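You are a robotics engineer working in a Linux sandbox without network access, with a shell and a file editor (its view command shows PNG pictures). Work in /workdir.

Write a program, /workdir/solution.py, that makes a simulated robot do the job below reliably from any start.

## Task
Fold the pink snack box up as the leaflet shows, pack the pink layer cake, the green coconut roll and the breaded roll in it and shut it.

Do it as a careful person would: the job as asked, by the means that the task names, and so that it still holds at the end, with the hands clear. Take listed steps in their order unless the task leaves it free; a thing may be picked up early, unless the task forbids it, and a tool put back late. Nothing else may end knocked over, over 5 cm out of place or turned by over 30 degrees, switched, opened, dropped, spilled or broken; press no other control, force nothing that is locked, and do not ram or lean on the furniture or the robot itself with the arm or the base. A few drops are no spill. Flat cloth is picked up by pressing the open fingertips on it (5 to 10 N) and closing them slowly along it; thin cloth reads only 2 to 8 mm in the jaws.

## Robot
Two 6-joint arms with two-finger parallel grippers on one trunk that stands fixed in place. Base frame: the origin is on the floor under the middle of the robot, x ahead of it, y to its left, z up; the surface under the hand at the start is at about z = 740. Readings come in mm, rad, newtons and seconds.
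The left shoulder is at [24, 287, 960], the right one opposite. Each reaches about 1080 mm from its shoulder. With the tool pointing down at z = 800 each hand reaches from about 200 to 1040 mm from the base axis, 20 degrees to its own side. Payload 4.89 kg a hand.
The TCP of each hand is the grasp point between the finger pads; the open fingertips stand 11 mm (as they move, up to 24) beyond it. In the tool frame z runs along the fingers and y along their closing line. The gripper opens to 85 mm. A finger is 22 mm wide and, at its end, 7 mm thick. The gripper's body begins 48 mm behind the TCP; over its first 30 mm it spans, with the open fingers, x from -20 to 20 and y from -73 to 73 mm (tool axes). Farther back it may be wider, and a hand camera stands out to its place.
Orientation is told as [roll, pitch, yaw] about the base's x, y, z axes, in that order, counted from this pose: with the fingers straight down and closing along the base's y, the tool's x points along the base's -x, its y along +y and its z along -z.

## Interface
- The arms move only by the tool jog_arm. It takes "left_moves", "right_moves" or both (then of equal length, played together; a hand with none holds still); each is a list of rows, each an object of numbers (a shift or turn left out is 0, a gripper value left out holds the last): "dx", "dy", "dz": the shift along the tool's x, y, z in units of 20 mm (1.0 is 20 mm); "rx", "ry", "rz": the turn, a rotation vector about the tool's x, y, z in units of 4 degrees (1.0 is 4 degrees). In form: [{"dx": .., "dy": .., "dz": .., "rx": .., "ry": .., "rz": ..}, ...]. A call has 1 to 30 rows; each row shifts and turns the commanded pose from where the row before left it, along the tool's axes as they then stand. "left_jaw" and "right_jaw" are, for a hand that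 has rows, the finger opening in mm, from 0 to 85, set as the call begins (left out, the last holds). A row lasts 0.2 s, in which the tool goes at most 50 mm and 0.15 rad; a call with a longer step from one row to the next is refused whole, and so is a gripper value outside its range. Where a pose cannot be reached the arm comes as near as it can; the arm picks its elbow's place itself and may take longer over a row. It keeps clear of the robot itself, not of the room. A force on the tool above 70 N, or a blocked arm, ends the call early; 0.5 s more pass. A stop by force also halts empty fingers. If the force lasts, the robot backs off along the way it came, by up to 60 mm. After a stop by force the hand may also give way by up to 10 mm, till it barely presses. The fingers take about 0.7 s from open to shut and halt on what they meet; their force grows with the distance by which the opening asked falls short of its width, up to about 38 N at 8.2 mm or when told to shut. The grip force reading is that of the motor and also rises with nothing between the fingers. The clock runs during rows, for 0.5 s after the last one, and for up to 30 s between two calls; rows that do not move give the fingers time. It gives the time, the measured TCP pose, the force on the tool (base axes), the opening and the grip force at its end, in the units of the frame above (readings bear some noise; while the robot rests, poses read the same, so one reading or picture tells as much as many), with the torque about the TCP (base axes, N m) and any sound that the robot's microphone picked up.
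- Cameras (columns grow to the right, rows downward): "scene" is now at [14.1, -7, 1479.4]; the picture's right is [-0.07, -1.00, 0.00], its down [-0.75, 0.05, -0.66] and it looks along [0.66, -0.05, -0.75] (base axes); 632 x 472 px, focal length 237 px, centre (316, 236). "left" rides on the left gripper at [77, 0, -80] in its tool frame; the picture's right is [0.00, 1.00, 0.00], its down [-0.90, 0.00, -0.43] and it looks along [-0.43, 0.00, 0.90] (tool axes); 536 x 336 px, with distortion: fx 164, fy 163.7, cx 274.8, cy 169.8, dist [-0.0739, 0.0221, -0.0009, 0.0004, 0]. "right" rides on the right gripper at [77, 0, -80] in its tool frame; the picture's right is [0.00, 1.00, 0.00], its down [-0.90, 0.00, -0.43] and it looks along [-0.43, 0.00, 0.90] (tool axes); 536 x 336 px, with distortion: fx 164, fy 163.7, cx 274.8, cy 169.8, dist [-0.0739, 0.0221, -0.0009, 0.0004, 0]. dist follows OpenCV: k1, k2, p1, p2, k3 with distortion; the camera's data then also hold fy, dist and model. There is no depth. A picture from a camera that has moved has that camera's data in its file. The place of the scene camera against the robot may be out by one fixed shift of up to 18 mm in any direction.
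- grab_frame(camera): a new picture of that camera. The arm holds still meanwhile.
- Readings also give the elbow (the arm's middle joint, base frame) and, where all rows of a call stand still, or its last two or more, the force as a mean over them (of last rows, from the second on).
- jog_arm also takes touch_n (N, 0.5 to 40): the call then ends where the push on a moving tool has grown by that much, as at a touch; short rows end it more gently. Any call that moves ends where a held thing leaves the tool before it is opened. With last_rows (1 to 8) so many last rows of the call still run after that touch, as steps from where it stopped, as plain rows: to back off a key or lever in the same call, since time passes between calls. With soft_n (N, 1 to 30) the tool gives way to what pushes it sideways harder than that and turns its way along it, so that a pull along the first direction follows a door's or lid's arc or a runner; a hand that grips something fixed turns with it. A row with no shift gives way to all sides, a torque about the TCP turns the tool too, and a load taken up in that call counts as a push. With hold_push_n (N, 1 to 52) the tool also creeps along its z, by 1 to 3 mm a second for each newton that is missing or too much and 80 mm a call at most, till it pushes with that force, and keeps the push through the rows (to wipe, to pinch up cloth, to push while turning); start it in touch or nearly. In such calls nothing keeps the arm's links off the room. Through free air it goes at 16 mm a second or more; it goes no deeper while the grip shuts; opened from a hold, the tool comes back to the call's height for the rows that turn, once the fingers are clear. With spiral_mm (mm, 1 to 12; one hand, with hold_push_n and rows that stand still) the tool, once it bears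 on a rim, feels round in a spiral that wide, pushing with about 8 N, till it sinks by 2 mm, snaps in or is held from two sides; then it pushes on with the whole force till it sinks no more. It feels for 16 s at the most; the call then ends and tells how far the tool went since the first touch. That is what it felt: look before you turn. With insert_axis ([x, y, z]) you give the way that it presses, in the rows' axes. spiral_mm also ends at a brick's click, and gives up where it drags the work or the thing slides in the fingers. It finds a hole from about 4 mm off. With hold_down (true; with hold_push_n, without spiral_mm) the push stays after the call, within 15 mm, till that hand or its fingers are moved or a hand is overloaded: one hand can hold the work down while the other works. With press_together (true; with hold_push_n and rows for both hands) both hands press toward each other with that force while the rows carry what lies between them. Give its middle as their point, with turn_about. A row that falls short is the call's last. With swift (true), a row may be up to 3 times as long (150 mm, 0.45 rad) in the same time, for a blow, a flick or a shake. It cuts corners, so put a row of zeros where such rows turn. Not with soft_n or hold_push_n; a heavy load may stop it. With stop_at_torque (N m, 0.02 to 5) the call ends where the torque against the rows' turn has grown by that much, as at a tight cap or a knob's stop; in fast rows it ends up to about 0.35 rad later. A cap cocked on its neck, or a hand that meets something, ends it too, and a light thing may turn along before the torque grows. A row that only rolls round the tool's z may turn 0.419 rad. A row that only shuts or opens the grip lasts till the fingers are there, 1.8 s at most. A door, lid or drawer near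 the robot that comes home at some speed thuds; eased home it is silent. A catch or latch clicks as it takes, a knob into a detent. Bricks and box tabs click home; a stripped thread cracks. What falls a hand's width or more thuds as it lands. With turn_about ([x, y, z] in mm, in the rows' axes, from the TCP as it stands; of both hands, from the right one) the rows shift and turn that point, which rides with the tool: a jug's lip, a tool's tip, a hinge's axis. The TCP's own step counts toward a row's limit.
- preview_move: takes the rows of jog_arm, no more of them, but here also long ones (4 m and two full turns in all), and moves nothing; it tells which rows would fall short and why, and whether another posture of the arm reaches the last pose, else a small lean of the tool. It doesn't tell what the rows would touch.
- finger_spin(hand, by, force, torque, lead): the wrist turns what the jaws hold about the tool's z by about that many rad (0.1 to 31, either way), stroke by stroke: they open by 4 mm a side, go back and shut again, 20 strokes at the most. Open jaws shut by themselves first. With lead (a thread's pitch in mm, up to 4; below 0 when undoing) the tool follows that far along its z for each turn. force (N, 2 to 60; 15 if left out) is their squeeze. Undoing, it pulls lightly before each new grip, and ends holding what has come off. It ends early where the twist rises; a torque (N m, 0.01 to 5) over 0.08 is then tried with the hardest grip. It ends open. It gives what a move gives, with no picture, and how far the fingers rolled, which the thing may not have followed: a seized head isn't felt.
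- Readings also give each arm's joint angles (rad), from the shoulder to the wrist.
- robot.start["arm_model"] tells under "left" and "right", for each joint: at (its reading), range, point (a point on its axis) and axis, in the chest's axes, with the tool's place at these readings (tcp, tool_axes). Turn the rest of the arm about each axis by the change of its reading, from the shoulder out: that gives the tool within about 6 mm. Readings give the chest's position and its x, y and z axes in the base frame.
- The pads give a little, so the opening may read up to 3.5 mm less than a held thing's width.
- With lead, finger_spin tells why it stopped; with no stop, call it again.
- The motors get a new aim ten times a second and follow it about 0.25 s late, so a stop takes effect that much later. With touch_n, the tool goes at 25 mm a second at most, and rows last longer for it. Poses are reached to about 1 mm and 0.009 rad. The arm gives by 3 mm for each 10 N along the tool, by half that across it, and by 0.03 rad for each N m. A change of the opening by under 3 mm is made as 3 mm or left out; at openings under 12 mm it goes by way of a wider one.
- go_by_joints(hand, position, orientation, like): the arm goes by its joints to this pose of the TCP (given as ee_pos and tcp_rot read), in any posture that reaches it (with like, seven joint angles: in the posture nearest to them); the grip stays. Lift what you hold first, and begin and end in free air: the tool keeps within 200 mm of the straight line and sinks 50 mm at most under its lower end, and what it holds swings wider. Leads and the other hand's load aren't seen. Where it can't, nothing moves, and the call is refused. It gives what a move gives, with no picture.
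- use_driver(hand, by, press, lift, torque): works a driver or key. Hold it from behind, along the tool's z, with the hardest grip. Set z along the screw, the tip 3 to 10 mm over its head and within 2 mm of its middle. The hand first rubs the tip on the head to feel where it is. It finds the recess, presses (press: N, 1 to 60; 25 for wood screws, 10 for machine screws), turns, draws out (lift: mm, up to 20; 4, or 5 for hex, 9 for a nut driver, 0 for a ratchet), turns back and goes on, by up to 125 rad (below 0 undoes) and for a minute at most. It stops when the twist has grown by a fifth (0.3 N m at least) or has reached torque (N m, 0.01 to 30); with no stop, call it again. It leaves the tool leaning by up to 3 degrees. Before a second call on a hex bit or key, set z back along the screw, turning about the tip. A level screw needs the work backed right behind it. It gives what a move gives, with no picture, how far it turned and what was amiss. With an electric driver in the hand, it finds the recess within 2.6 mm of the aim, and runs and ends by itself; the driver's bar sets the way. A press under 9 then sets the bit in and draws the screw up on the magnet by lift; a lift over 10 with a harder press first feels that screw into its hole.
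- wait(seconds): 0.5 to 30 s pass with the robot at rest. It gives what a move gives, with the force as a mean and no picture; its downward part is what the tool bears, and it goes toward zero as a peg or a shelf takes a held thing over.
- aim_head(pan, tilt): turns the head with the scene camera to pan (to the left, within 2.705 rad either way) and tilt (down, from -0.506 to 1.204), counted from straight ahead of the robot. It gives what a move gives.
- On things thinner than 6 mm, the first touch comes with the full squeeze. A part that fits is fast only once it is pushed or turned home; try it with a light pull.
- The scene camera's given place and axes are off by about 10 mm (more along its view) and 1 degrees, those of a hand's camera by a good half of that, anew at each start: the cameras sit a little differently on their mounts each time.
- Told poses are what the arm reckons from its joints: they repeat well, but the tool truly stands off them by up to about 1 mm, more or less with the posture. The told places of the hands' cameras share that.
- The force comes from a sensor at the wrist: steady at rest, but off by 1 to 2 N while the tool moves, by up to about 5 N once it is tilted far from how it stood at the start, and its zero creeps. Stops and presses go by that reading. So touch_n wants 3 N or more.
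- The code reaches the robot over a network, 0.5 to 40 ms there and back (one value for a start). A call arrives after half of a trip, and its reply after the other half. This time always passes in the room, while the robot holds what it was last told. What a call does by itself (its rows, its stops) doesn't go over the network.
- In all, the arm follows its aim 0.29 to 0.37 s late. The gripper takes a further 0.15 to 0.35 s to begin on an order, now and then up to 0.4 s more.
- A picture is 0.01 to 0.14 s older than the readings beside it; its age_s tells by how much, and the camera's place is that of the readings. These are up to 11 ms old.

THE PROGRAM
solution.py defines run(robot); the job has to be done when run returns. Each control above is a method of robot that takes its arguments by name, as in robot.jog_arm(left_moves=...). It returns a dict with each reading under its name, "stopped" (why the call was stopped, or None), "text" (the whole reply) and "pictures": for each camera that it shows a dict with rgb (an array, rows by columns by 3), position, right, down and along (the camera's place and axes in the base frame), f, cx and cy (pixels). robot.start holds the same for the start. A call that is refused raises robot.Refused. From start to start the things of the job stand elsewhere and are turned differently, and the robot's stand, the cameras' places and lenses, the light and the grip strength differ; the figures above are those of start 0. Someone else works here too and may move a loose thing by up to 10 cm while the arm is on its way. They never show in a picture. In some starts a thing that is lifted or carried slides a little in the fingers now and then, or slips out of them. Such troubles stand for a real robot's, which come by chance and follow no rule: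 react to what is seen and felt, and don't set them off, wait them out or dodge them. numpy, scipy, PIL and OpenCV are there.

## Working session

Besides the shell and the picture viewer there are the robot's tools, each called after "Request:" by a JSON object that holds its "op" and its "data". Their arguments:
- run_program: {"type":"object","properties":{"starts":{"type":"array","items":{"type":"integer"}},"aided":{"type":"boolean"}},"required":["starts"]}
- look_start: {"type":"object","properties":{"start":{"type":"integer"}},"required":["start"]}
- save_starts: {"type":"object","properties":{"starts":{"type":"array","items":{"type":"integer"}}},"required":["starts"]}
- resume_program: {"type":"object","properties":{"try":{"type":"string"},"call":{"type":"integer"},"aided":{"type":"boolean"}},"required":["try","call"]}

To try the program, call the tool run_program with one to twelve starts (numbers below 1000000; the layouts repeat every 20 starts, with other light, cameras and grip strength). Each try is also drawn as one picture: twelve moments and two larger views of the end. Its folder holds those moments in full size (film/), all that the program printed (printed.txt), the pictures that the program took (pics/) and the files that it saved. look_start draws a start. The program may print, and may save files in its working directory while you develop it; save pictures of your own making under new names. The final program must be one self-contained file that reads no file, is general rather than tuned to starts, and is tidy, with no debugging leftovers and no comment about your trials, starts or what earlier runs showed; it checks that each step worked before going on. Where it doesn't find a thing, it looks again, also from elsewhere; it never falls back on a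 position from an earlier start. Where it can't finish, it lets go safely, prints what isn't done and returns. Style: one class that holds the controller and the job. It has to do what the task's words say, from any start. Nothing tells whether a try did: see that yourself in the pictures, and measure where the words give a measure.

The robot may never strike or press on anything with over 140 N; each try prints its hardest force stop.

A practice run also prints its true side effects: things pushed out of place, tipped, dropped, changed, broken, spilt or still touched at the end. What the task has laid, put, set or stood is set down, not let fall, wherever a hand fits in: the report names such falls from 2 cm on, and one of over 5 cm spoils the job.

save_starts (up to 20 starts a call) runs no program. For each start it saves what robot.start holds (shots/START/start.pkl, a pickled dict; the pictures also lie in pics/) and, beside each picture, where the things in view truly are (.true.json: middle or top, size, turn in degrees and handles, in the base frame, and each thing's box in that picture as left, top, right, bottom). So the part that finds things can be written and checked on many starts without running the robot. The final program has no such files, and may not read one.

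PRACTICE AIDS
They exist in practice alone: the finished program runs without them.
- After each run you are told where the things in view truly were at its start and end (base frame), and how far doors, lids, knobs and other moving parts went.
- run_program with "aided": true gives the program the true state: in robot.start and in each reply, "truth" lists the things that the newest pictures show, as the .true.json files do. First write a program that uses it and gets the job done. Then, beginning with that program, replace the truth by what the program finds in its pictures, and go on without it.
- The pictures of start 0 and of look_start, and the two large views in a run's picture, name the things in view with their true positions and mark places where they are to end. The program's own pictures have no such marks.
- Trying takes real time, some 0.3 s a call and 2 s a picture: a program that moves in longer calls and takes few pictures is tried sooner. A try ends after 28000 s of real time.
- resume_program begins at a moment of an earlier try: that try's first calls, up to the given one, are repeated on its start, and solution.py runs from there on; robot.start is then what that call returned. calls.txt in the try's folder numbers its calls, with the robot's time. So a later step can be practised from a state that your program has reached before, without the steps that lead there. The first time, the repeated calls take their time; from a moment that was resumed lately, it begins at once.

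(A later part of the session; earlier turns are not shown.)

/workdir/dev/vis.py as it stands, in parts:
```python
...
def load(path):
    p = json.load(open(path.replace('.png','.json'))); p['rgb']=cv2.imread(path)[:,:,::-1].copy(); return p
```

View /workdir/v/b.png

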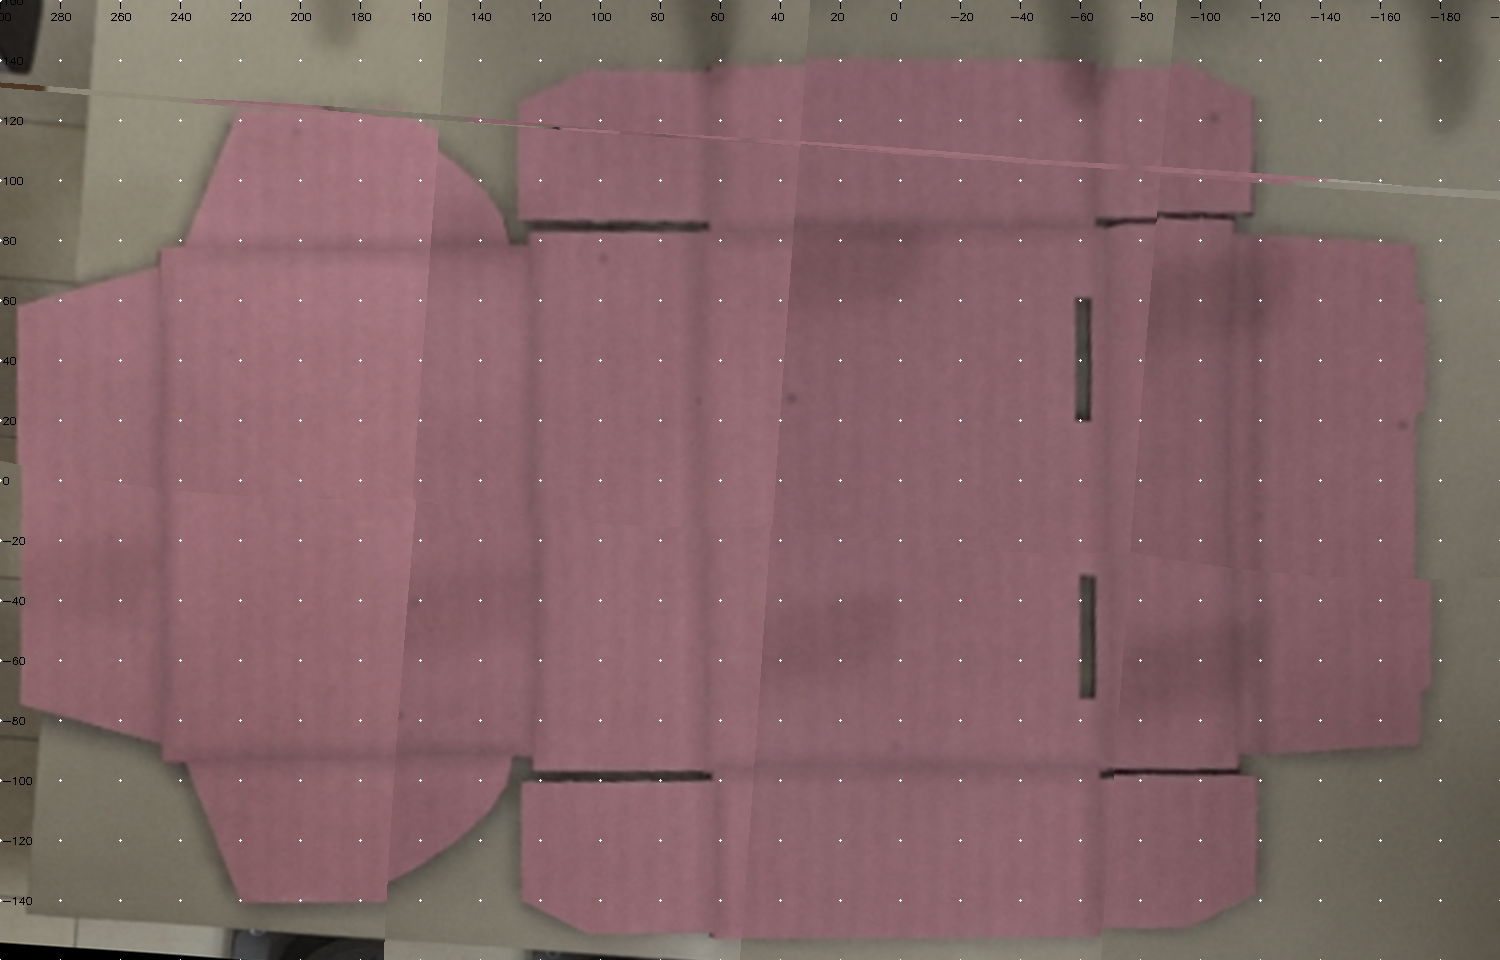

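Request:
{"op": "run_program", "data": {"starts": [0], "aided": true}}

```text
start 0: the program ran to its end; ended at 44 s after 35 calls; force stops 0; side effects: none; picture: runs/003_start0/film.png
truly, at the start (base frame, mm): pink snack box middle [639.0, 79.0, 741.0], turned 4.0 degrees; pink layer cake middle [565.0, -247.0, 754.0], turned -90.0 degrees; pink snack box inside top [639.0, 81.0, 743.0], turned 4.0 degrees; green coconut roll middle [640.0, -241.0, 755.0], turned -86.0 degrees; breaded roll middle [715.0, -236.0, 755.0], turned -82.0 degrees; pink snack box back wall middle [632.0, 171.0, 741.0], turned to -0.0 degrees (shut 90.0, open 0.0); pink snack box left side middle [528.0, 71.0, 741.0], turned to -0.0 degrees (shut 90.0, open 0.0); pink snack box left back ear middle [521.0, 162.0, 741.0], turned to 0.0 degrees (shut 90.0, open 0.0); pink snack box right side middle [751.0, 87.0, 741.0], turned to -0.0 degrees (shut 90.0, open 0.0); pink snack box right back ear middle [744.0, 178.0, 741.0], turned to 0.0 degrees (shut 90.0, open 0.0); pink snack box lid middle [626.0, 257.0, 741.0], turned to -0.0 degrees (shut 90.0, open 0.0); pink snack box front wall middle [646.0, -12.0, 741.0], turned to -0.0 degrees (shut 90.0, open 0.0); pink snack box wall top middle [648.0, -41.0, 741.0], turned to -0.0 degrees (shut 90.0, open 0.0); pink snack box left lid wing middle [525.0, 252.0, 741.0], turned to 0.0 degrees (shut 90.0, open 0.0); pink snack box right lid wing middle [726.0, 267.0, 741.0], turned to 0.0 degrees (shut 90.0, open 0.0); pink snack box left front ear middle [535.0, -21.0, 741.0], turned to -0.0 degrees (shut 90.0, open 0.0)
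truly, at the end (base frame, mm): pink snack box middle [639.0, 79.0, 741.0], turned 4.0 degrees; pink layer cake middle [565.0, -247.0, 754.0], turned -90.0 degrees; pink snack box inside top [639.0, 81.0, 743.0], turned 4.0 degrees; green coconut roll middle [640.0, -241.0, 755.0], turned -86.0 degrees; breaded roll middle [715.0, -236.0, 755.0], turned -82.0 degrees; pink snack box front wall middle [646.0, -12.0, 741.0], turned to -0.0 degrees (shut 90.0, open 0.0); pink snack box left front ear middle [535.0, -21.0, 741.0], turned to -0.0 degrees (shut 90.0, open 0.0); pink snack box wall top middle [648.0, -41.0, 741.0], turned to -0.0 degrees (shut 90.0, open 0.0); pink snack box left side middle [528.0, 71.0, 741.0], turned to -0.0 degrees (shut 90.0, open 0.0); pink snack box inner wall middle [650.0, -69.0, 741.0], turned to -0.0 degrees (shut 90.0, open 0.0); pink snack box back wall middle [632.0, 171.0, 741.0], turned to -0.0 degrees (shut 90.0, open 0.0); pink snack box right front ear middle [757.0, -5.0, 741.0], turned to -0.0 degrees (shut 90.0, open 0.0); pink snack box left back ear middle [521.0, 162.0, 741.0], turned to 0.0 degrees (shut 90.0, open 0.0); pink snack box lid middle [626.0, 257.0, 741.0], turned to -0.0 degrees (shut 90.0, open 0.0); pink snack box right side middle [751.0, 87.0, 741.0], turned to -0.0 degrees (shut 90.0, open 0.0); pink snack box left lid wing middle [525.0, 252.0, 741.0], turned to 0.0 degrees (shut 90.0, open 0.0)
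truly, parts that move: pink snack box back wall turns from 90 (shut) to 0 (open) degrees: -0 at the start, -0 to -0 on the way, -0 at the end; pink snack box left side turns from 90 (shut) to 0 (open) degrees: -0 at the start, -0 to -0 on the way, -0 at the end; pink snack box left back ear turns from 90 (shut) to 0 (open) degrees: 0 at the start, 0 to 0 on the way, 0 at the end; pink snack box right side turns from 90 (shut) to 0 (open) degrees: -0 at the start, -0 to -0 on the way, -0 at the end; pink snack box right back ear turns from 90 (shut) to 0 (open) degrees: 0 at the start, 0 to 0 on the way, 0 at the end; pink snack box lid turns from 90 (shut) to 0 (open) degrees: -0 at the start, -0 to -0 on the way, -0 at the end; pink snack box front wall turns from 90 (shut) to 0 (open) degrees: -0 at the start, -0 to -0 on the way, -0 at the end; pink snack box wall top turns from 90 (shut) to 0 (open) degrees: -0 at the start, -0 to -0 on the way, -0 at the end
 0.044]
left cmd [ 900.  190. 1035.] err [-0.2  0.9 -0.7] [-0.1 -0.1 -0.1] F [-1.0, -1.1, -3.1] [0.154, 0.853, 0.0, 1.449, 3.698, 1.723, 0.028]
left cmd [ 900.   90. 1035.] err [ 0.1  0.8 -0.4] [-0.1 -0.1  0. ] F [-1.3, -0.4, -2.9] [0.304, 0.932, 0.0, 1.283, 3.606, 1.871, 0.056]
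left cmd [ 900.  -10. 1035.] err [-0.3  0.2 -0.3] [-0.1 -0.1  0. ] F [-1.4, -0.8, -3.3] [0.438, 1.045, 0.0, 1.045, 3.471, 2.002, 0.082]
left cmd [ 900. -110. 1035.] err [ 0.1  0.5 -0.3] [-0.1 -0.   0.1] F [-0.8, -0.4, -3.1] [0.553, 1.22, 0.0, 0.682, 3.269, 2.115, 0.108]
left cmd [ 840.  190. 1035.] err [-0.4  0.5  0.2] [-0.1 -0.1 -0.2] F [-1.4, -1.1, -3.5] [0.171, 0.757, 0.0, 1.649, 3.803, 1.737, 0.031]
left cmd [865. 190. 960.] err [-0.3  0.6 -0.1] [0. 0. 0.] F [-1.5, -0.1, -3.3] [0.159, 0.794, 0.0, 1.593, 3.519, 1.714, 0.066]
left cmd [865.  90. 960.] err [-0.2  0.4  0.6] [0.  0.1 0.1] F [-1.7, -0.7, -3.0] [0.312, 0.864, 0.0, 1.442, 3.417, 1.854, 0.136]
left cmd [865. -10. 960.] err [-0.7  0.5  0.7] [0.  0.1 0. ] F [-0.9, -0.5, -1.8] [0.447, 0.962, 0.0, 1.23, 3.285, 1.974, 0.201]
left cmd [ 865. -110.  960.] err [-0.6  0.7  0.3] [0.  0.2 0.1] F [-1.1, -0.8, -2.0] [0.564, 1.101, 0.0, 0.935, 3.1, 2.077, 0.264]
left cmd [805. 190. 960.] err [0.1 1.  0.8] [ 0.   0.1 -0.1] F [-0.8, -1.3, -2.8] [0.175, 0.705, 0.0, 1.78, 3.613, 1.728, 0.073]
left cmd [ 600.  170. 1000.] err [-0.1  0.7  0.2] [-0.1 -0.1 -0. ] F [-0.4, -0.9, 0.1] [0.204, 0.258, 0.0, 1.648, 1.909, 1.571, 0.204]
left cmd [600.  80. 900.] err [0.2 1.3 0.6] [-0.2 -0.1  0.2] F [0.5, 0.5, -1.2] [-0.028, 0.52, 0.0, 2.011, 2.477, 0.433, -1.632]
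right cmd [600. -80. 820.] err [ 0.3  0.3 -0.1] [0. 0. 0.] F [-0.4, 0.8, 0.0] [0.351, 0.567, 0.0, 1.717, 2.285, 1.571, 0.351]
right cmd [600. -80. 820.] err [ 0.2  0.4 -0.2] [ 0.   0.1 -0. ] F [0.1, 0.3, 0.0] [0.351, 0.567, 0.0, 1.717, 2.285, 1.571, 1.922]
right cmd [600. -80. 820.] err [ 0.1  0.4 -0.2] [ 0.   0.1 -0. ] F [0.3, 0.5, -0.1] [0.351, 0.567, 0.0, 1.717, 2.285, 1.571, 1.922]
right cmd [600. -80. 820.] err [ 0.5  0.4 -0.3] [0.  0.  0.1] F [0.1, -0.1, -0.1] [0.351, 0.567, 0.0, 1.717, 2.285, 1.571, 0.349]
right cmd [600. -80. 820.] err [0.4 0.5 0.2] [0. 0. 0.] F [-0.1, 0.6, 0.5] [0.351, 0.567, 0.0, 1.717, 2.283, 1.571, -1.22]
left cmd [600. 180. 900.] err [-0.9  1.4  0. ] [-0.3 -0.   0.1] F [0.3, 0.6, -1.2] [-0.216, 0.44, 0.0, 2.009, 2.019, 0.478, -2.049]
right cmd [600.  20. 820.] err [0.5 0.8 0.2] [-0.   0.1  0. ] F [-0.9, 0.5, 0.1] [0.49, 0.677, 0.0, 1.517, 2.194, 1.571, -1.079]
```

```bash
cd /workdir && python3 -c "
import pickle,cv2,numpy as np,glob
f=lambda n:pickle.load(open('runs/003_start0/%s.pkl'%n,'rb'))['rgb'][::-1,::-1,::-1]
g=lambda n:cv2.resize(f(n)[130:336,160:380],None,fx=2.2,fy=2.2,interpolation=cv2.INTER_CUBIC)
cv2.imwrite('v/a.png',np.vstack([np.hstack([g('leaf%d'%(4*i+j)) for j in range(4)]) for i in range(2)]))
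g=lambda n:cv2.resize((255*(f(n)[0:336,130:400]/255.)**.6).astype(np.uint8),None,fx=1.4,fy=1.4,interpolation=cv2.INTER_CUBIC)
cv2.imwrite('v/b.png',np.hstack([g('g%d'%j) for j in range(5)]))
"
```

```text
(no output)
```

View /workdir/v/a.png

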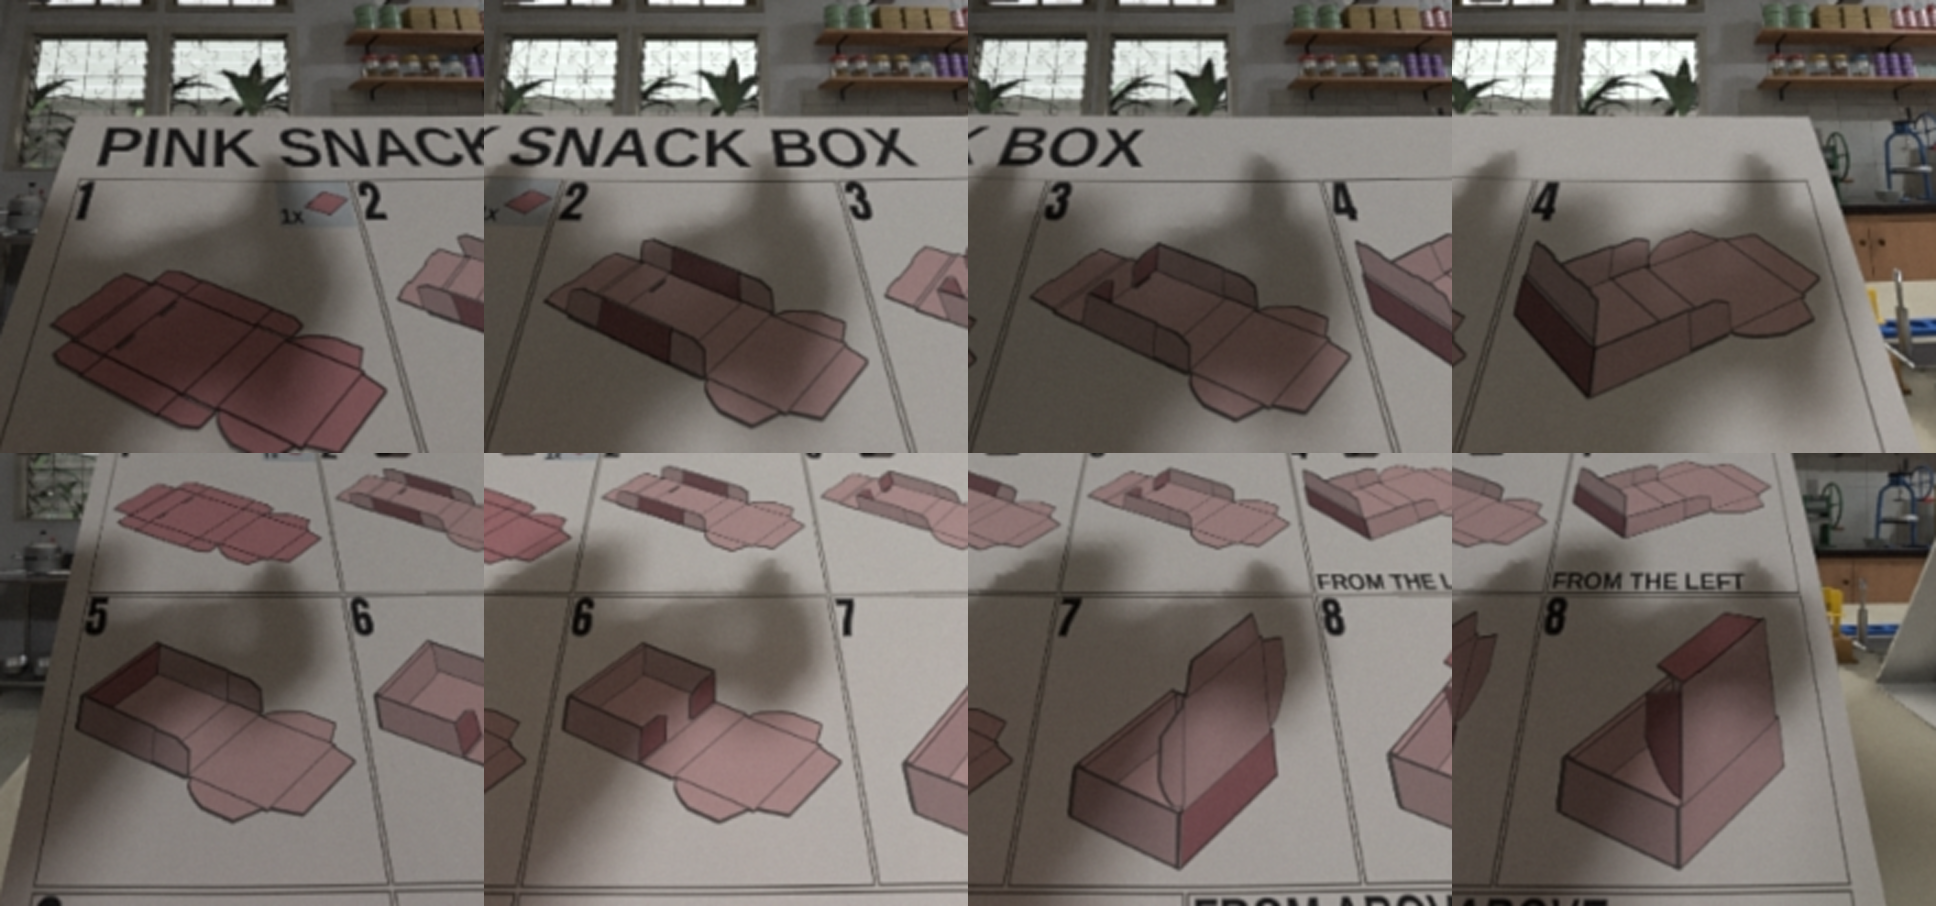

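View /workdir/v/b.png

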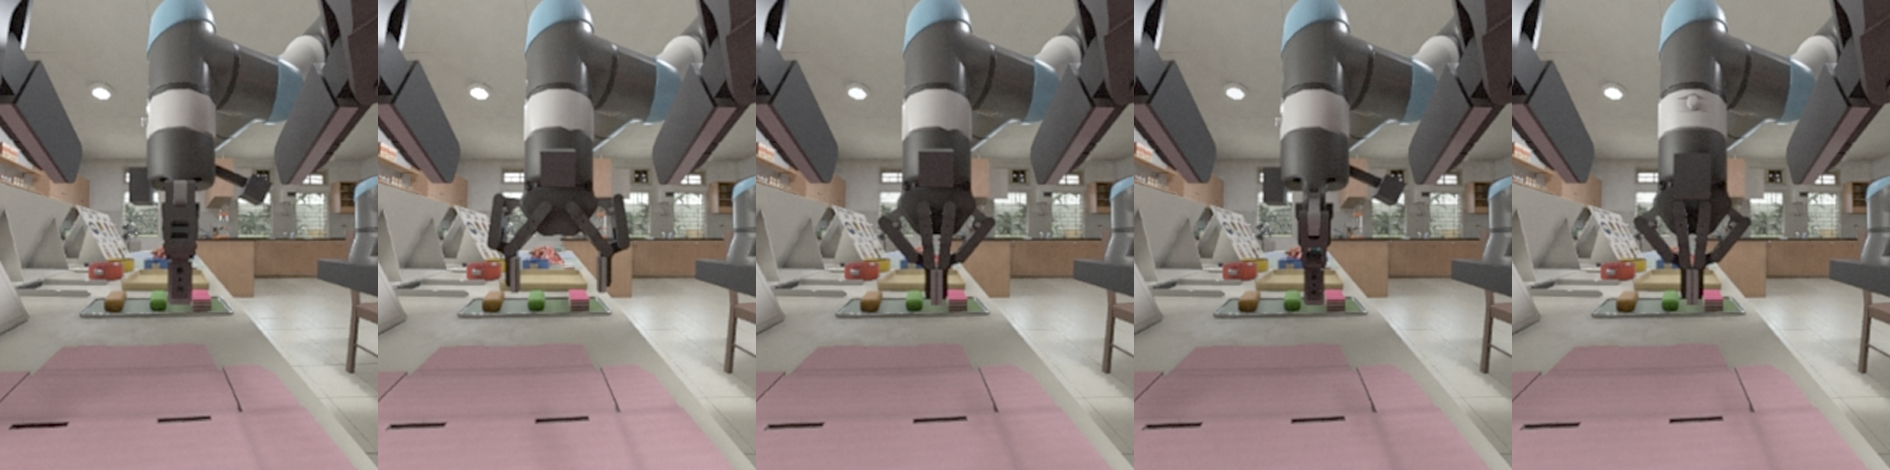

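View /workdir/runs/003_start0/film.png

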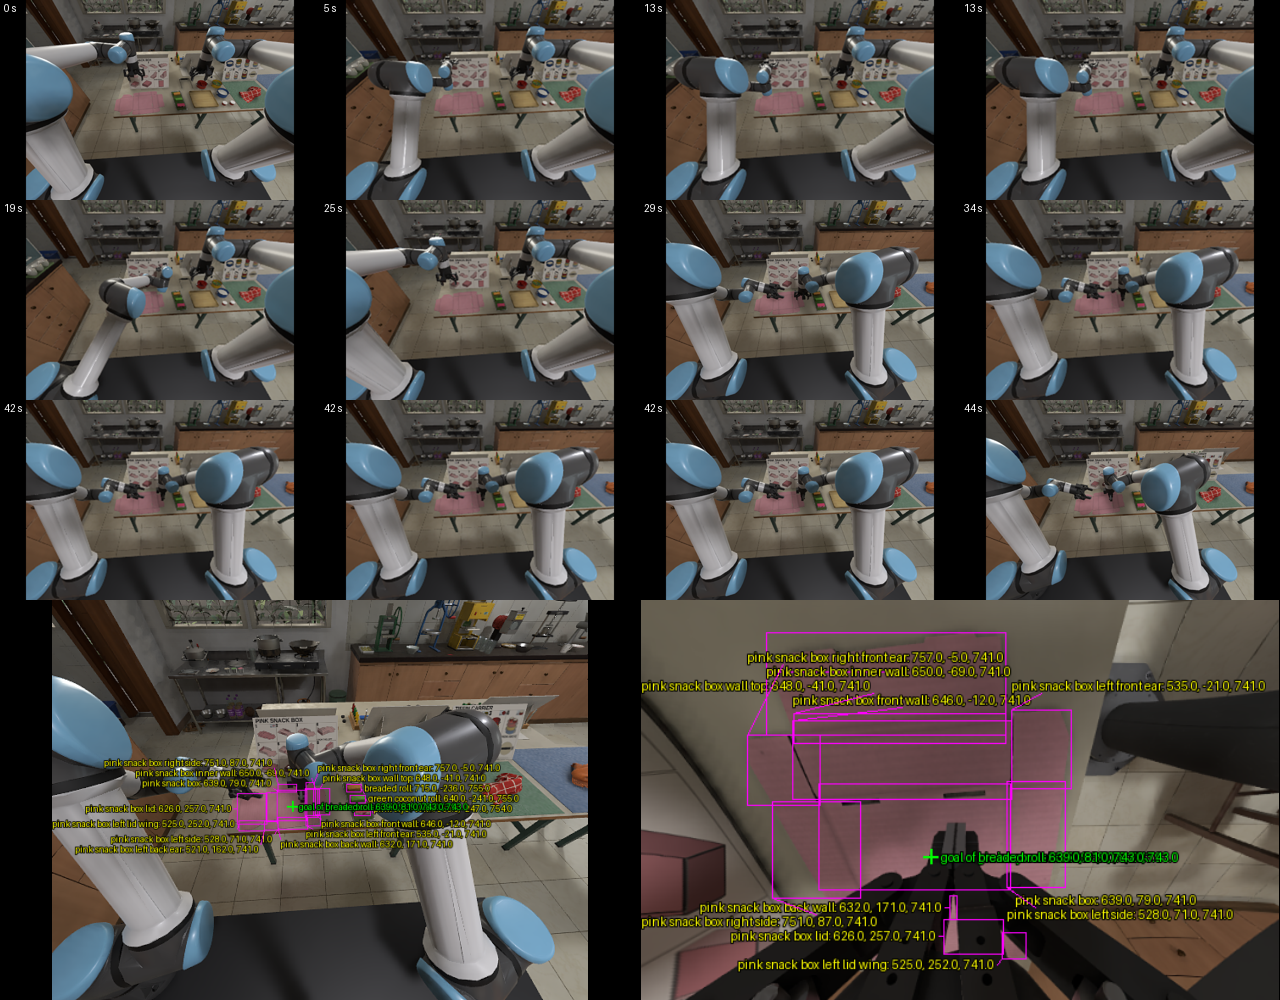

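```bash
cd /workdir && cat > dev/lib1.py <<'EOF'
import numpy as np, cv2, pickle
from scipy.spatial.transform import Rotation as Rot
np.set_printoptions(precision=1, suppress=True, linewidth=200)
R0 = np.diag([-1.0, 1.0, -1.0])
def rot(ax, a):
    return Rot.from_euler(ax, a, degrees=True).as_matrix()
def tool(yaw, lean=0, towards=0):
    """hand turned by yaw, its wrist leaning by lean towards the compass direction"""
    t = np.radians(towards)
    return Rot.from_rotvec(np.radians(lean) * np.array([-np.sin(t), np.cos(t), 0])).as_matrix() @ rot('z', yaw) @ R0
SHORT = {'back wall':'BW','left side':'LS','right side':'RS','left back ear':'LBE','right back ear':'RBE','left front ear':'LFE','right front ear':'RFE','lid':'LID','front wall':'FW','wall top':'WT','inner wall':'IW','left lid wing':'LW','right lid wing':'RW','lid flap':'FL'}
class Base:
    def __init__(self, robot):
        self.robot = robot
        self.last = robot.start if 'left_ee_pos' in robot.start else robot.wait(seconds=0.5)
        self.truth = {}
        self.note(self.last)
        self.frame()
        self.n = 0
    def note(self, r):
        t = r.get('truth') or []
        if isinstance(t, dict): t = t['things']
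        self.seen = {x['name']: x for x in t}
        self.truth.update(self.seen)
    def frame(self):
        b = self.truth['pink snack box']
        self.o = np.array([*b['centre'][:2], 740.]); self.B = rot('z', b['yaw'])
    def angles(self):
        b = self.seen.get('pink snack box', {})
        return ' '.join('%s=%d' % (s, self.seen['pink snack box ' + n]['now']) for n, s in SHORT.items() if 'pink snack box ' + n in self.seen and self.seen['pink snack box ' + n]['now'] != 0) + ' box %s %s %s' % (b.get('centre'), b.get('yaw'), b.get('tilt'))
    def meas(self, h, pt=(0, 0, 24)):
        R = Rot.from_euler('xyz', self.last[h + '_tcp_rot']).as_matrix() @ R0
        return self.B.T @ (np.array(self.last[h + '_ee_pos'], float) + R @ pt - self.o), self.B.T @ R
    def rows(self, h, path, pt, step, ang):
        p0, Ra = self.meas(h, pt)
        rows = []
        for p, R in path:
            p = np.array(p, float)
            if R is None: R = Ra
            rv = Rot.from_matrix(Ra.T @ R).as_rotvec()
            n = max(1, int(np.ceil(np.linalg.norm(p - p0) / step)), int(np.ceil(np.degrees(np.linalg.norm(rv)) / ang)))
            d = (p - p0) / n
            for i in range(n):
                Rb = Ra @ Rot.from_rotvec(rv / n).as_matrix()
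                t = Ra.T @ (d - Rb @ pt + Ra @ pt) / 20
                rows.append(dict(zip(('dx', 'dy', 'dz', 'rx', 'ry', 'rz'), map(float, [*t, *np.degrees(rv / n) / 4]))))
                Ra = Rb
            p0 = p
        return rows
    def jog(self, h, rows, tag='', pt=(0, 0, 24), **kw):
        self.last = self.robot.jog_arm(**{h + '_moves': rows}, **kw)
        self.note(self.last); self.show(h, tag, pt)
        return self.last
    def show(self, h, tag='', pt=(0, 0, 24)):
        print('%.1f' % self.last['time_s'], tag, h[0], self.meas(h, pt)[0], 'Fl', self.B.T @ self.last['left_force'], 'Fr', self.B.T @ self.last['right_force'], 'w', self.last[h + '_gripper_width'], self.angles(), self.last['stopped'] or '', self.last.get('sound', ''))
    def go(self, h, path, pt=(0, 0, 24), step=30., ang=7., jaw=None, tag='', **kw):
        if isinstance(path, tuple): path = [path]
        rows = self.rows(h, path, np.array(pt, float), step, ang)
        if jaw is not None: kw[h + '_jaw'] = jaw
        for i in range(0, len(rows), 30):
            if self.jog(h, rows[i:i + 30], tag, pt, **kw)['stopped']: break
        return self.last
    def rel(self, h, ds, tag='', **kw):
        R = self.meas(h)[1]
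        return self.jog(h, [dict(zip(('dx', 'dy', 'dz'), map(float, R.T @ np.array(d, float) / 20))) for d in ds], tag, **kw)
    def wait(self, s, h='right'):
        self.last = self.robot.wait(seconds=s); self.note(self.last); self.show(h, 'wait')
    def snap(self, cam, name):
        r = self.robot.grab_frame(camera=cam); self.note(r)
        pickle.dump(r['pictures'][cam], open(name + '.pkl', 'wb'))
        print('snap', name, self.angles())
        return r
EOF
cat dev/lib1.py > solution.py; cat >> solution.py <<'EOF'
def run(robot):
    b = Base(robot)
    L = tool(-90, 25, 90)
    b.go('left', [([0, 50, 120], L), ([0, 50, 12], L)], jaw=0)
    b.go('left', ([0, 50, -3], L), step=1, touch_n=3)
    b.wait(1, 'left')
    b.rel('left', [[0, 0, -1]], 'push')
    b.rel('left', [[0, 0, 0]]*3, 'still')
    b.rel('left', [[0, 0, 0]]*3, 'still')
    b.rel('left', [[0, 0, -1]], 'push')
    b.rel('left', [[0, 0, -1]], 'push')
    b.rel('left', [[0, 0, 0]]*3, 'still')
    print(b.last['text'])
    R = tool(90)
    b.go('right', [([-150, -100, 150], R), ([-150, -10, 60], R), ([-150, -10, 10], R)], jaw=0)
    b.go('right', ([-150, -10, -4], R), step=1, touch_n=3)
    b.wait(.5)
    z = b.meas('right')[0][2]
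    b.go('right', ([-150, -10, z+1], R))
    b.rel('right', [[.7, 0, 0]]*20, 'edge', touch_n=4)
    b.wait(.5)
    a0 = 0
    for a in (5, 10, 20, 30):
        b.rel('right', [np.array([50 * (np.cos(np.radians(a0)) - np.cos(np.radians(a))), 0, 50 * (np.sin(np.radians(a)) - np.sin(np.radians(a0)))]) / 3] * 3, 'arc%d' % a); a0 = a
    b.snap('right', 'r0'); b.snap('left', 'l0')
EOF
```

```text
(no output)
```

Request:
{"op": "run_program", "data": {"starts": [0], "aided": true}}

```text
start 0: the program ran to its end; ended at 34 s after 21 calls; force stops 0; side effects: kue box is still touched; picture: runs/004_start0/film.png
truly, at the start (base frame, mm): pink snack box middle [639.0, 79.0, 741.0], turned 4.0 degrees; pink layer cake middle [565.0, -247.0, 754.0], turned -90.0 degrees; pink snack box inside top [639.0, 81.0, 743.0], turned 4.0 degrees; green coconut roll middle [640.0, -241.0, 755.0], turned -86.0 degrees; breaded roll middle [715.0, -236.0, 755.0], turned -82.0 degrees; pink snack box back wall middle [632.0, 171.0, 741.0], turned to -0.0 degrees (shut 90.0, open 0.0); pink snack box left side middle [528.0, 71.0, 741.0], turned to -0.0 degrees (shut 90.0, open 0.0); pink snack box left back ear middle [521.0, 162.0, 741.0], turned to 0.0 degrees (shut 90.0, open 0.0); pink snack box right side middle [751.0, 87.0, 741.0], turned to -0.0 degrees (shut 90.0, open 0.0); pink snack box right back ear middle [744.0, 178.0, 741.0], turned to 0.0 degrees (shut 90.0, open 0.0); pink snack box lid middle [626.0, 257.0, 741.0], turned to -0.0 degrees (shut 90.0, open 0.0); pink snack box front wall middle [646.0, -12.0, 741.0], turned to -0.0 degrees (shut 90.0, open 0.0); pink snack box wall top middle [648.0, -41.0, 741.0], turned to -0.0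 degrees (shut 90.0, open 0.0); pink snack box left lid wing middle [525.0, 252.0, 741.0], turned to 0.0 degrees (shut 90.0, open 0.0); pink snack box right lid wing middle [726.0, 267.0, 741.0], turned to 0.0 degrees (shut 90.0, open 0.0); pink snack box left front ear middle [535.0, -21.0, 741.0], turned to -0.0 degrees (shut 90.0, open 0.0)
truly, at the end (base frame, mm): pink snack box middle [640.0, 79.0, 741.0], turned 4.0 degrees; pink layer cake middle [565.0, -247.0, 754.0], turned -90.0 degrees; pink snack box inside top [640.0, 81.0, 743.0], turned 4.0 degrees; green coconut roll middle [640.0, -241.0, 755.0], turned -86.0 degrees; breaded roll middle [715.0, -236.0, 755.0], turned -82.0 degrees; pink snack box back wall middle [633.0, 171.0, 741.0], turned to -0.0 degrees (shut 90.0, open 0.0); pink snack box left side middle [528.0, 71.0, 741.0], turned to -0.0 degrees (shut 90.0, open 0.0); pink snack box left front ear middle [536.0, -21.0, 742.0], turned to 0.0 degrees (shut 90.0, open 0.0); pink snack box left back ear middle [522.0, 162.0, 742.0], turned to 0.0 degrees (shut 90.0, open 0.0); pink snack box right back ear middle [744.0, 179.0, 742.0], turned to 0.0 degrees (shut 90.0, open 0.0); pink snack box lid middle [626.0, 257.0, 741.0], turned to 0.0 degrees (shut 90.0, open 0.0); pink snack box right side middle [751.0, 88.0, 742.0], turned to 0.0 degrees (shut 90.0, open 0.0); pink snack box front wall middle [647.0, -12.0, 742.0], turned to 0.0 degrees (shut 90.0, open 0.0); pink snack box left lid wing middle [526.0, 252.0, 741.0], turned to 0.0 degrees (shut 90.0, open 0.0); pink snack box right lid wing middle [727.0, 267.0, 741.0], turned to 0.0 degrees (shut 90.0, open 0.0); pink snack box wall top middle [649.0, -41.0, 742.0], turned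 to -0.0 degrees (shut 90.0, open 0.0)
truly, parts that move: pink snack box back wall turns from 90 (shut) to 0 (open) degrees: -0 at the start, -0 to -0 on the way, -0 at the end; pink snack box left side turns from 90 (shut) to 0 (open) degrees: -0 at the start, -0 to -0 on the way, -0 at the end; pink snack box left back ear turns from 90 (shut) to 0 (open) degrees: 0 at the start, 0 to 0 on the way, 0 at the end; pink snack box right side turns from 90 (shut) to 0 (open) degrees: -0 at the start, -0 to -0 on the way, 0 at the end; pink snack box right back ear turns from 90 (shut) to 0 (open) degrees: 0 at the start, 0 to 0 on the way, 0 at the end; pink snack box lid turns from 90 (shut) to 0 (open) degrees: -0 at the start, -0 to -0 on the way, 0 at the end; pink snack box front wall turns from 90 (shut) to 0 (open) degrees: -0 at the start, -0 to -0 on the way, 0 at the end; pink snack box wall top turns from 90 (shut) to 0 (open) degrees: -0 at the start, -0 to -0 on the way, -0 at the end
l [ 0.1 49.8  7.7] Fl [-0.9  0.2  6.6] Fr [0.1 0.2 0.2] w 0.0  box [639.0, 79.0, 741.0] 4.0 0  
time_s: 14.4
left_ee_pos: [634.9, 138.8, 769.4]
left_tcp_rot: [0.002, -0.438, -1.503]
left_force: [-0.9, 0.1, 6.6]
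left_mean force: [-1.02, -0.18, 6.63]
left_wrist_torque: [-0.13, 0.12, -0.02]
left_gripper_width: 0.0
left_finger_force: 27.8
left_joint angles: [0.079, 0.639, 0.0, 1.887, 2.595, 1.14, -1.408]
left_elbow: [312.0, 393.1, 1301.0]
right_ee_pos: [560.2, -324.4, 1050.5]
right_tcp_rot: [0.0, 0.0, 0.0]
right_force: [0.1, 0.2, 0.2]
right_mean force: [0.08, 0.33, 0.05]
right_wrist_torque: [-0.04, 0.01, 0.0]
right_gripper_width: 85.1
right_finger_force: 0.1
right_joint angles: [-0.077, 0.024, 0.0, 1.785, 1.81, 1.571, -0.077]
right_elbow: [70.9, -414.0, 1385.1]
left joints allow a turn about the tool's z of: [1.571, -4.363]
chest position: [-0.5, -0.1, 960.1]
chest axes: [[1.0, 0.0, 0.0002], [0.0, 1.0, 0.0], [-0.0002, 0.0, 1.0]]
head pan, tilt: [-0.07, 0.846]
19.4  r [-149.6  -10.1    9.5] Fl [-0.4 -0.6  6.5] Fr [-1.1  0.6  0.2] w 0.0  box [639.0, 79.0, 741.0] 4.0 0  
22.3  r [-149.3  -10.3   -0.1] Fl [ 0.7 -0.6  0.7] Fr [0.6 0.1 0.8] w 0.0  box [639.0, 79.0, 742.0] 4.0 0 stopped in row 12 (right hand): the force on the tool changed by as much as was asked; the commanded pose now lies on the row's line, as far along as the tool got 
23.3 wait r [-149.2  -10.3    0. ] Fl [ 0.7 -0.5  0.1] Fr [0.3 0.4 0.4] w 0.0  box [639.0, 79.0, 741.0] 4.0 0  
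24.2  r [-150.1   -9.9    1. ] Fl [ 0.8 -0.5  0. ] Fr [0.7 0.1 0. ] w 0.0  box [639.0, 79.0, 741.0] 4.0 0  
28.0 edge r [-140.    -9.4    2.5] Fl [ 0.3 -0.   0.2] Fr [ 1.  -0.4  2.2] w 0.0  box [640.0, 79.0, 741.0] 4.0 0 stopped in row 16 (right hand): the force on the tool changed by as much as was asked; the commanded pose now lies on the row's line, as far along as the tool got 
29.0 wait r [-140.4   -9.6    1.9] Fl [0.  0.  0.3] Fr [ 0.8 -0.1  1.7] w 0.0  box [640.0, 79.0, 742.0] 4.0 0  
30.4 arc5 r [-140.    -9.4    5.4] Fl [ 0.4 -0.   0. ] Fr [0.1 0.9 0.3] w 0.0  box [640.0, 79.0, 741.0] 4.0 0  
31.7 arc10 r [-139.8   -9.8    9.6] Fl [ 0.2 -0.   0.1] Fr [-0.3  0.6 -0.1] w 0.0  box [640.0, 79.0, 741.0] 4.0 0  
33.0 arc20 r [-137.6  -10.1   18.1] Fl [ 0.2  0.1 -0.1] Fr [-0.2  0.5 -0.8] w 0.0  box [640.0, 79.0, 741.0] 4.0 0  
34.3 arc30 r [-133.7   -9.7   25.3] Fl [ 0.5 -0.1  0.2] Fr [-0.3  0.6 -0.6] w 0.0  box [640.0, 79.0, 741.0] 4.0 0  
snap r0  box [640.0, 79.0, 741.0] 4.0 0
snap l0  box [640.0, 79.0, 741.0] 4.0 0
```

```bash
cd /workdir && head -10 runs/004_start0/printed.txt | cut -c1-250; cat runs/004_start0/calls.txt | cut -c1-150 | head -8
```

```text
4.1  l [-0.4 49.4 11.7] Fl [-0.3  0.5  0.4] Fr [-0.1  0.3  0.2] w 0.0  box [639.0, 79.0, 741.0] 4.0 0  
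6.2  l [ 0.1 49.8  7.8] Fl [ 0.3 -0.3  0.3] Fr [0.1 0.4 0.1] w 0.0  box [639.0, 79.0, 741.0] 4.0 0 stopped in row 8 (left hand): the force on the tool changed by as much as was asked; the commanded pose now lies on the row's line, as far along as the
7.8 wait l [ 0.1 49.8  7.8] Fl [ 0.5 -0.1 -0.2] Fr [-0.1  0.3  0.2] w 0.0  box [639.0, 79.0, 741.0] 4.0 0  
8.7 push l [ 0.1 49.8  7.8] Fl [ 0.1 -0.4  2. ] Fr [0.  0.3 0.1] w 0.0  box [639.0, 79.0, 741.0] 4.0 0  
10.0 still l [ 0.1 49.8  7.8] Fl [ 0.1 -0.5  2. ] Fr [0.1 0.5 0.1] w 0.0  box [639.0, 79.0, 741.0] 4.0 0  
11.3 still l [ 0.1 49.8  7.8] Fl [ 0.3 -0.2  1.9] Fr [ 0.   0.4 -0.1] w 0.0  box [639.0, 79.0, 741.0] 4.0 0  
12.2 push l [ 0.1 49.8  7.7] Fl [-0.5 -0.2  4.3] Fr [-0.1  0.2 -0.2] w 0.0  box [639.0, 79.0, 741.0] 4.0 0  
13.1 push l [ 0.1 49.8  7.6] Fl [-0.9 -0.   6.6] Fr [0.  0.4 0. ] w 0.0  box [639.0, 79.0, 741.0] 4.0 0  
14.4 still l [ 0.1 49.8  7.7] Fl [-0.9  0.2  6.6] Fr [0.1 0.2 0.2] w 0.0  box [639.0, 79.0, 741.0] 4.0 0  
time_s: 14.4
1 4.1 s jog_arm
2 6.2 s jog_arm
3 7.8 s wait
4 8.7 s jog_arm
5 10.0 s jog_arm
6 11.3 s jog_arm
7 12.2 s jog_arm
8 13.1 s jog_arm
```

```bash
cd /workdir && sed -i "s/self.last\['stopped'\] or ''/(self.last['stopped'] or '')[:70]/" dev/lib1.py && cat dev/lib1.py > solution.py; cat >> solution.py <<'EOF'
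def run(robot):
    b = Base(robot)
    b.show = lambda *a: None
    b.go('left', ([0, 330, 250], tool(0)))
    for jaw, tipz, tw, pty, leans in ((0, 24, 180, 0, (0, 10, 20, 30, 40, 50)), (85, 11, 180, 42.5, (0, 10, 20, 30, 40, 50, 60, 65)), (0, 24, -90, 0, (10, 20, 30, 40)), (40, 21, 180, 20, (0, 30, 50, 60)), (60, 21, 180, 30, (0,)), (20, 21, 180, 10, (0,)), (75, 21, 180, 10, (0,))):
        for a in leans:
            R = tool(90, a, tw)
            pt = np.array([0, pty, tipz])
            b.go('right', [([0, 0, 50], R), ([0, 0, 16], R)], jaw=jaw, pt=pt)
            b.go('right', ([0, 0, -8], R), step=1, touch_n=3, pt=pt)
            b.rel('right', [[0, 0, -1]])
            print(jaw, b.last['right_gripper_width'], tw, a, b.meas('right', pt)[0], b.last['right_force'], b.last['right_wrist_torque'])
            b.rel('right', [[0, 0, 30]])
    b.go('right', ([0, -30, 80], tool(90)), jaw=30)
    b.go('left', ([0, -20, 150], tool(-90, 65, 90)), pt=(0,0,0), step=10, touch_n=5)
    print(b.last['text'])
    b.snap('left', 'l0')
EOF
```

```text
(no output)
```

Request:
{"op": "run_program", "data": {"starts": [0], "aided": true}}

```text
start 0: the program ran to its end; ended at 195 s after 105 calls; force stops 0; side effects: none; picture: runs/005_start0/film.png
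truly, at the start (base frame, mm): pink snack box middle [639.0, 79.0, 741.0], turned 4.0 degrees; pink layer cake middle [565.0, -247.0, 754.0], turned -90.0 degrees; pink snack box inside top [639.0, 81.0, 743.0], turned 4.0 degrees; green coconut roll middle [640.0, -241.0, 755.0], turned -86.0 degrees; breaded roll middle [715.0, -236.0, 755.0], turned -82.0 degrees; pink snack box back wall middle [632.0, 171.0, 741.0], turned to -0.0 degrees (shut 90.0, open 0.0); pink snack box left side middle [528.0, 71.0, 741.0], turned to -0.0 degrees (shut 90.0, open 0.0); pink snack box left back ear middle [521.0, 162.0, 741.0], turned to 0.0 degrees (shut 90.0, open 0.0); pink snack box right side middle [751.0, 87.0, 741.0], turned to -0.0 degrees (shut 90.0, open 0.0); pink snack box right back ear middle [744.0, 178.0, 741.0], turned to 0.0 degrees (shut 90.0, open 0.0); pink snack box lid middle [626.0, 257.0, 741.0], turned to -0.0 degrees (shut 90.0, open 0.0); pink snack box front wall middle [646.0, -12.0, 741.0], turned to -0.0 degrees (shut 90.0, open 0.0); pink snack box wall top middle [648.0, -41.0, 741.0], turned to -0.0 degrees (shut 90.0, open 0.0); pink snack box left lid wing middle [525.0, 252.0, 741.0], turned to 0.0 degrees (shut 90.0, open 0.0); pink snack box right lid wing middle [726.0, 267.0, 741.0], turned to 0.0 degrees (shut 90.0, open 0.0); pink snack box left front ear middle [535.0, -21.0, 741.0], turned to -0.0 degrees (shut 90.0, open 0.0)
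truly, at the end (base frame, mm): pink snack box middle [640.0, 79.0, 742.0], turned 4.0 degrees; pink layer cake middle [565.0, -247.0, 754.0], turned -90.0 degrees; pink snack box inside top [640.0, 81.0, 743.0], turned 4.0 degrees; green coconut roll middle [640.0, -241.0, 755.0], turned -86.0 degrees; breaded roll middle [715.0, -236.0, 755.0], turned -82.0 degrees; pink snack box front wall middle [647.0, -13.0, 742.0], turned to 0.0 degrees (shut 90.0, open 0.0); pink snack box wall top middle [649.0, -41.0, 742.0], turned to -0.0 degrees (shut 90.0, open 0.0); pink snack box left side middle [529.0, 71.0, 742.0], turned to 0.0 degrees (shut 90.0, open 0.0); pink snack box right side middle [751.0, 87.0, 742.0], turned to 0.0 degrees (shut 90.0, open 0.0); pink snack box inner wall middle [651.0, -69.0, 742.0], turned to -0.0 degrees (shut 90.0, open 0.0); pink snack box back wall middle [633.0, 170.0, 742.0], turned to 0.0 degrees (shut 90.0, open 0.0); pink snack box left front ear middle [536.0, -22.0, 742.0], turned to 0.0 degrees (shut 90.0, open 0.0); pink snack box right front ear middle [758.0, -5.0, 742.0], turned to 0.0 degrees (shut 90.0, open 0.0); pink snack box left back ear middle [522.0, 162.0, 742.0], turned to 0.0 degrees (shut 90.0, open 0.0); pink snack box right back ear middle [744.0, 178.0, 742.0], turned to 0.0 degrees (shut 90.0, open 0.0); pink snack box lid middle [627.0, 257.0, 741.0], turned to -0.0 degrees (shut 90.0, open 0.0)
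truly, parts that move: pink snack box back wall turns from 90 (shut) to 0 (open) degrees: -0 at the start, -0 to -0 on the way, 0 at the end; pink snack box left side turns from 90 (shut) to 0 (open) degrees: -0 at the start, -0 to -0 on the way, 0 at the end; pink snack box left back ear turns from 90 (shut) to 0 (open) degrees: 0 at the start, 0 to 0 on the way, 0 at the end; pink snack box right side turns from 90 (shut) to 0 (open) degrees: -0 at the start, -0 to -0 on the way, 0 at the end; pink snack box right back ear turns from 90 (shut) to 0 (open) degrees: 0 at the start, 0 to 0 on the way, 0 at the end; pink snack box lid turns from 90 (shut) to 0 (open) degrees: -0 at the start, -0 to -0 on the way, -0 at the end; pink snack box front wall turns from 90 (shut) to 0 (open) degrees: -0 at the start, -0 to -0 on the way, 0 at the end; pink snack box wall top turns from 90 (shut) to 0 (open) degrees: -0 at the start, -0 to -0 on the way, -0 at the end
 180 30 [0.  0.  4.9] [0.9, 0.9, 0.6] [-0.14, -0.04, -0.05]
0 0.0 180 40 [ 0.9 -0.   5.5] [2.3, 1.1, 0.2] [-0.16, -0.05, -0.08]
0 0.0 180 50 [ 0.2 -0.2  7.5] [1.3, 2.1, 0.2] [-0.22, -0.21, -0.2]
85 85.1 180 0 [-0.3 -0.3  3. ] [-0.1, 0.2, 2.6] [-0.07, -0.05, 0.01]
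85 85.1 180 10 [0.2 0.3 3.6] [0.4, 0.8, 2.2] [-0.16, 0.12, 0.0]
85 85.1 180 20 [ 0.  -0.4  4.3] [0.2, 1.5, 1.4] [-0.23, 0.05, -0.07]
85 85.7 180 30 [-0.7  0.4  4.6] [1.0, 1.7, 0.8] [-0.26, 0.11, -0.09]
85 85.7 180 40 [-1.   0.3  5.8] [1.2, 2.0, 0.1] [-0.23, 0.05, -0.13]
85 85.1 180 50 [-0.4 -0.2  8.2] [1.0, 1.8, -0.6] [-0.21, -0.11, -0.14]
85 85.7 180 60 [ 0.2 -0.6  9.6] [1.3, 2.9, -0.5] [-0.23, -0.07, -0.27]
85 85.1 180 65 [ 0.1  0.2 10.8] [2.0, 3.0, -0.1] [-0.23, -0.23, -0.31]
0 0.0 -90 10 [0.4 0.6 5. ] [0.0, 0.0, 2.6] [-0.02, 0.04, 0.02]
0 0.0 -90 20 [0.3 0.  6.7] [0.2, 0.0, 2.8] [0.0, 0.05, 0.05]
0 0.0 -90 30 [0.9 0.  8.4] [1.0, 0.3, 3.3] [-0.06, 0.12, 0.11]
0 0.0 -90 40 [0.4 0.3 9.9] [0.4, 0.3, 3.0] [-0.02, 0.03, 0.08]
40 40.0 180 0 [ 0.  -0.5  4.7] [-0.6, 0.9, 2.2] [-0.13, -0.07, 0.02]
40 40.0 180 30 [-0.6  0.2  6.6] [1.0, 1.8, 0.8] [-0.24, 0.02, -0.11]
40 39.5 180 50 [-0.7  0.2  9.1] [1.9, 2.2, 0.3] [-0.23, -0.07, -0.21]
40 39.5 180 60 [-0.   0.4 10.7] [1.7, 3.3, -0.7] [-0.26, -0.25, -0.35]
60 59.9 180 0 [0.4 0.3 1.2] [-0.8, -0.2, 2.5] [0.02, -0.11, 0.0]
20 19.9 180 0 [0.  0.3 6.3] [0.3, 0.4, 2.6] [-0.09, 0.07, 0.02]
75 75.3 180 0 [ 1.   0.5 -3.4] [-0.2, 0.4, 2.6] [-0.06, 0.0, 0.01]
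time_s: 195.3
left_ee_pos: [640.0, 76.2, 895.6]
left_tcp_rot: [-0.097, -1.089, -1.356]
left_force: [2.1, 2.2, -1.6]
left_wrist_torque: [-0.36, 0.07, -0.2]
left_gripper_width: 85.1
left_finger_force: 0.3
left_joint angles: [-0.007, 0.593, 0.0, 1.951, 2.733, 0.489, -1.307]
left_elbow: [298.1, 414.9, 1312.0]
right_ee_pos: [641.8, 48.0, 843.8]
right_tcp_rot: [0.002, -0.008, 1.641]
right_force: [-0.7, -0.5, 0.2]
right_wrist_torque: [-0.03, -0.06, 0.05]
right_gripper_width: 30.0
right_finger_force: 0.1
right_joint angles: [0.494, 0.745, 0.0, 1.321, 2.07, 1.562, -1.147]
right_elbow: [310.9, -277.0, 1271.9]
left joints allow a turn about the tool's z of: [1.745, -4.363]
chest position: [-0.3, -0.1, 960.1]
chest axes: [[1.0, 0.0, 0.0], [0.0, 1.0, 0.0], [0.0, 0.0, 1.0]]
head pan, tilt: [-0.07, 0.846]
stopped in row 8 (left hand): the force on the tool changed by as much as was asked (hand on the other arm); the commanded pose now lies on the row's line, as far along as the tool got
snap l0  box [640.0, 79.0, 742.0] 4.0 0
```

```bash
cd /workdir && head -4 runs/005_start0/printed.txt | cut -c1-250; python3 -c "
import pickle,cv2,numpy as np,glob
f=lambda n:pickle.load(open('runs/%s.pkl'%n,'rb'))['rgb'][::-1,::-1,::-1]
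g=lambda n:cv2.resize((255*(f(n)/255.)**.6).astype(np.uint8),None,fx=1.6,fy=1.6,interpolation=cv2.INTER_CUBIC)
cv2.imwrite('v/b.png',np.hstack([g('005_start0/l0'),g('003_start0/r0')]))
"
```

```text
0 0.0 180 0 [-0.1  0.3  3. ] [-0.6, 0.2, 2.5] [-0.07, -0.04, 0.0]
0 0.0 180 10 [-0.4  0.1  3.5] [0.4, 1.1, 2.4] [-0.19, 0.03, -0.02]
0 0.0 180 20 [0.3 0.3 4.2] [0.9, 1.1, 1.8] [-0.19, 0.06, -0.04]
0 0.0 180 30 [0.  0.  4.9] [0.9, 0.9, 0.6] [-0.14, -0.04, -0.05]
```

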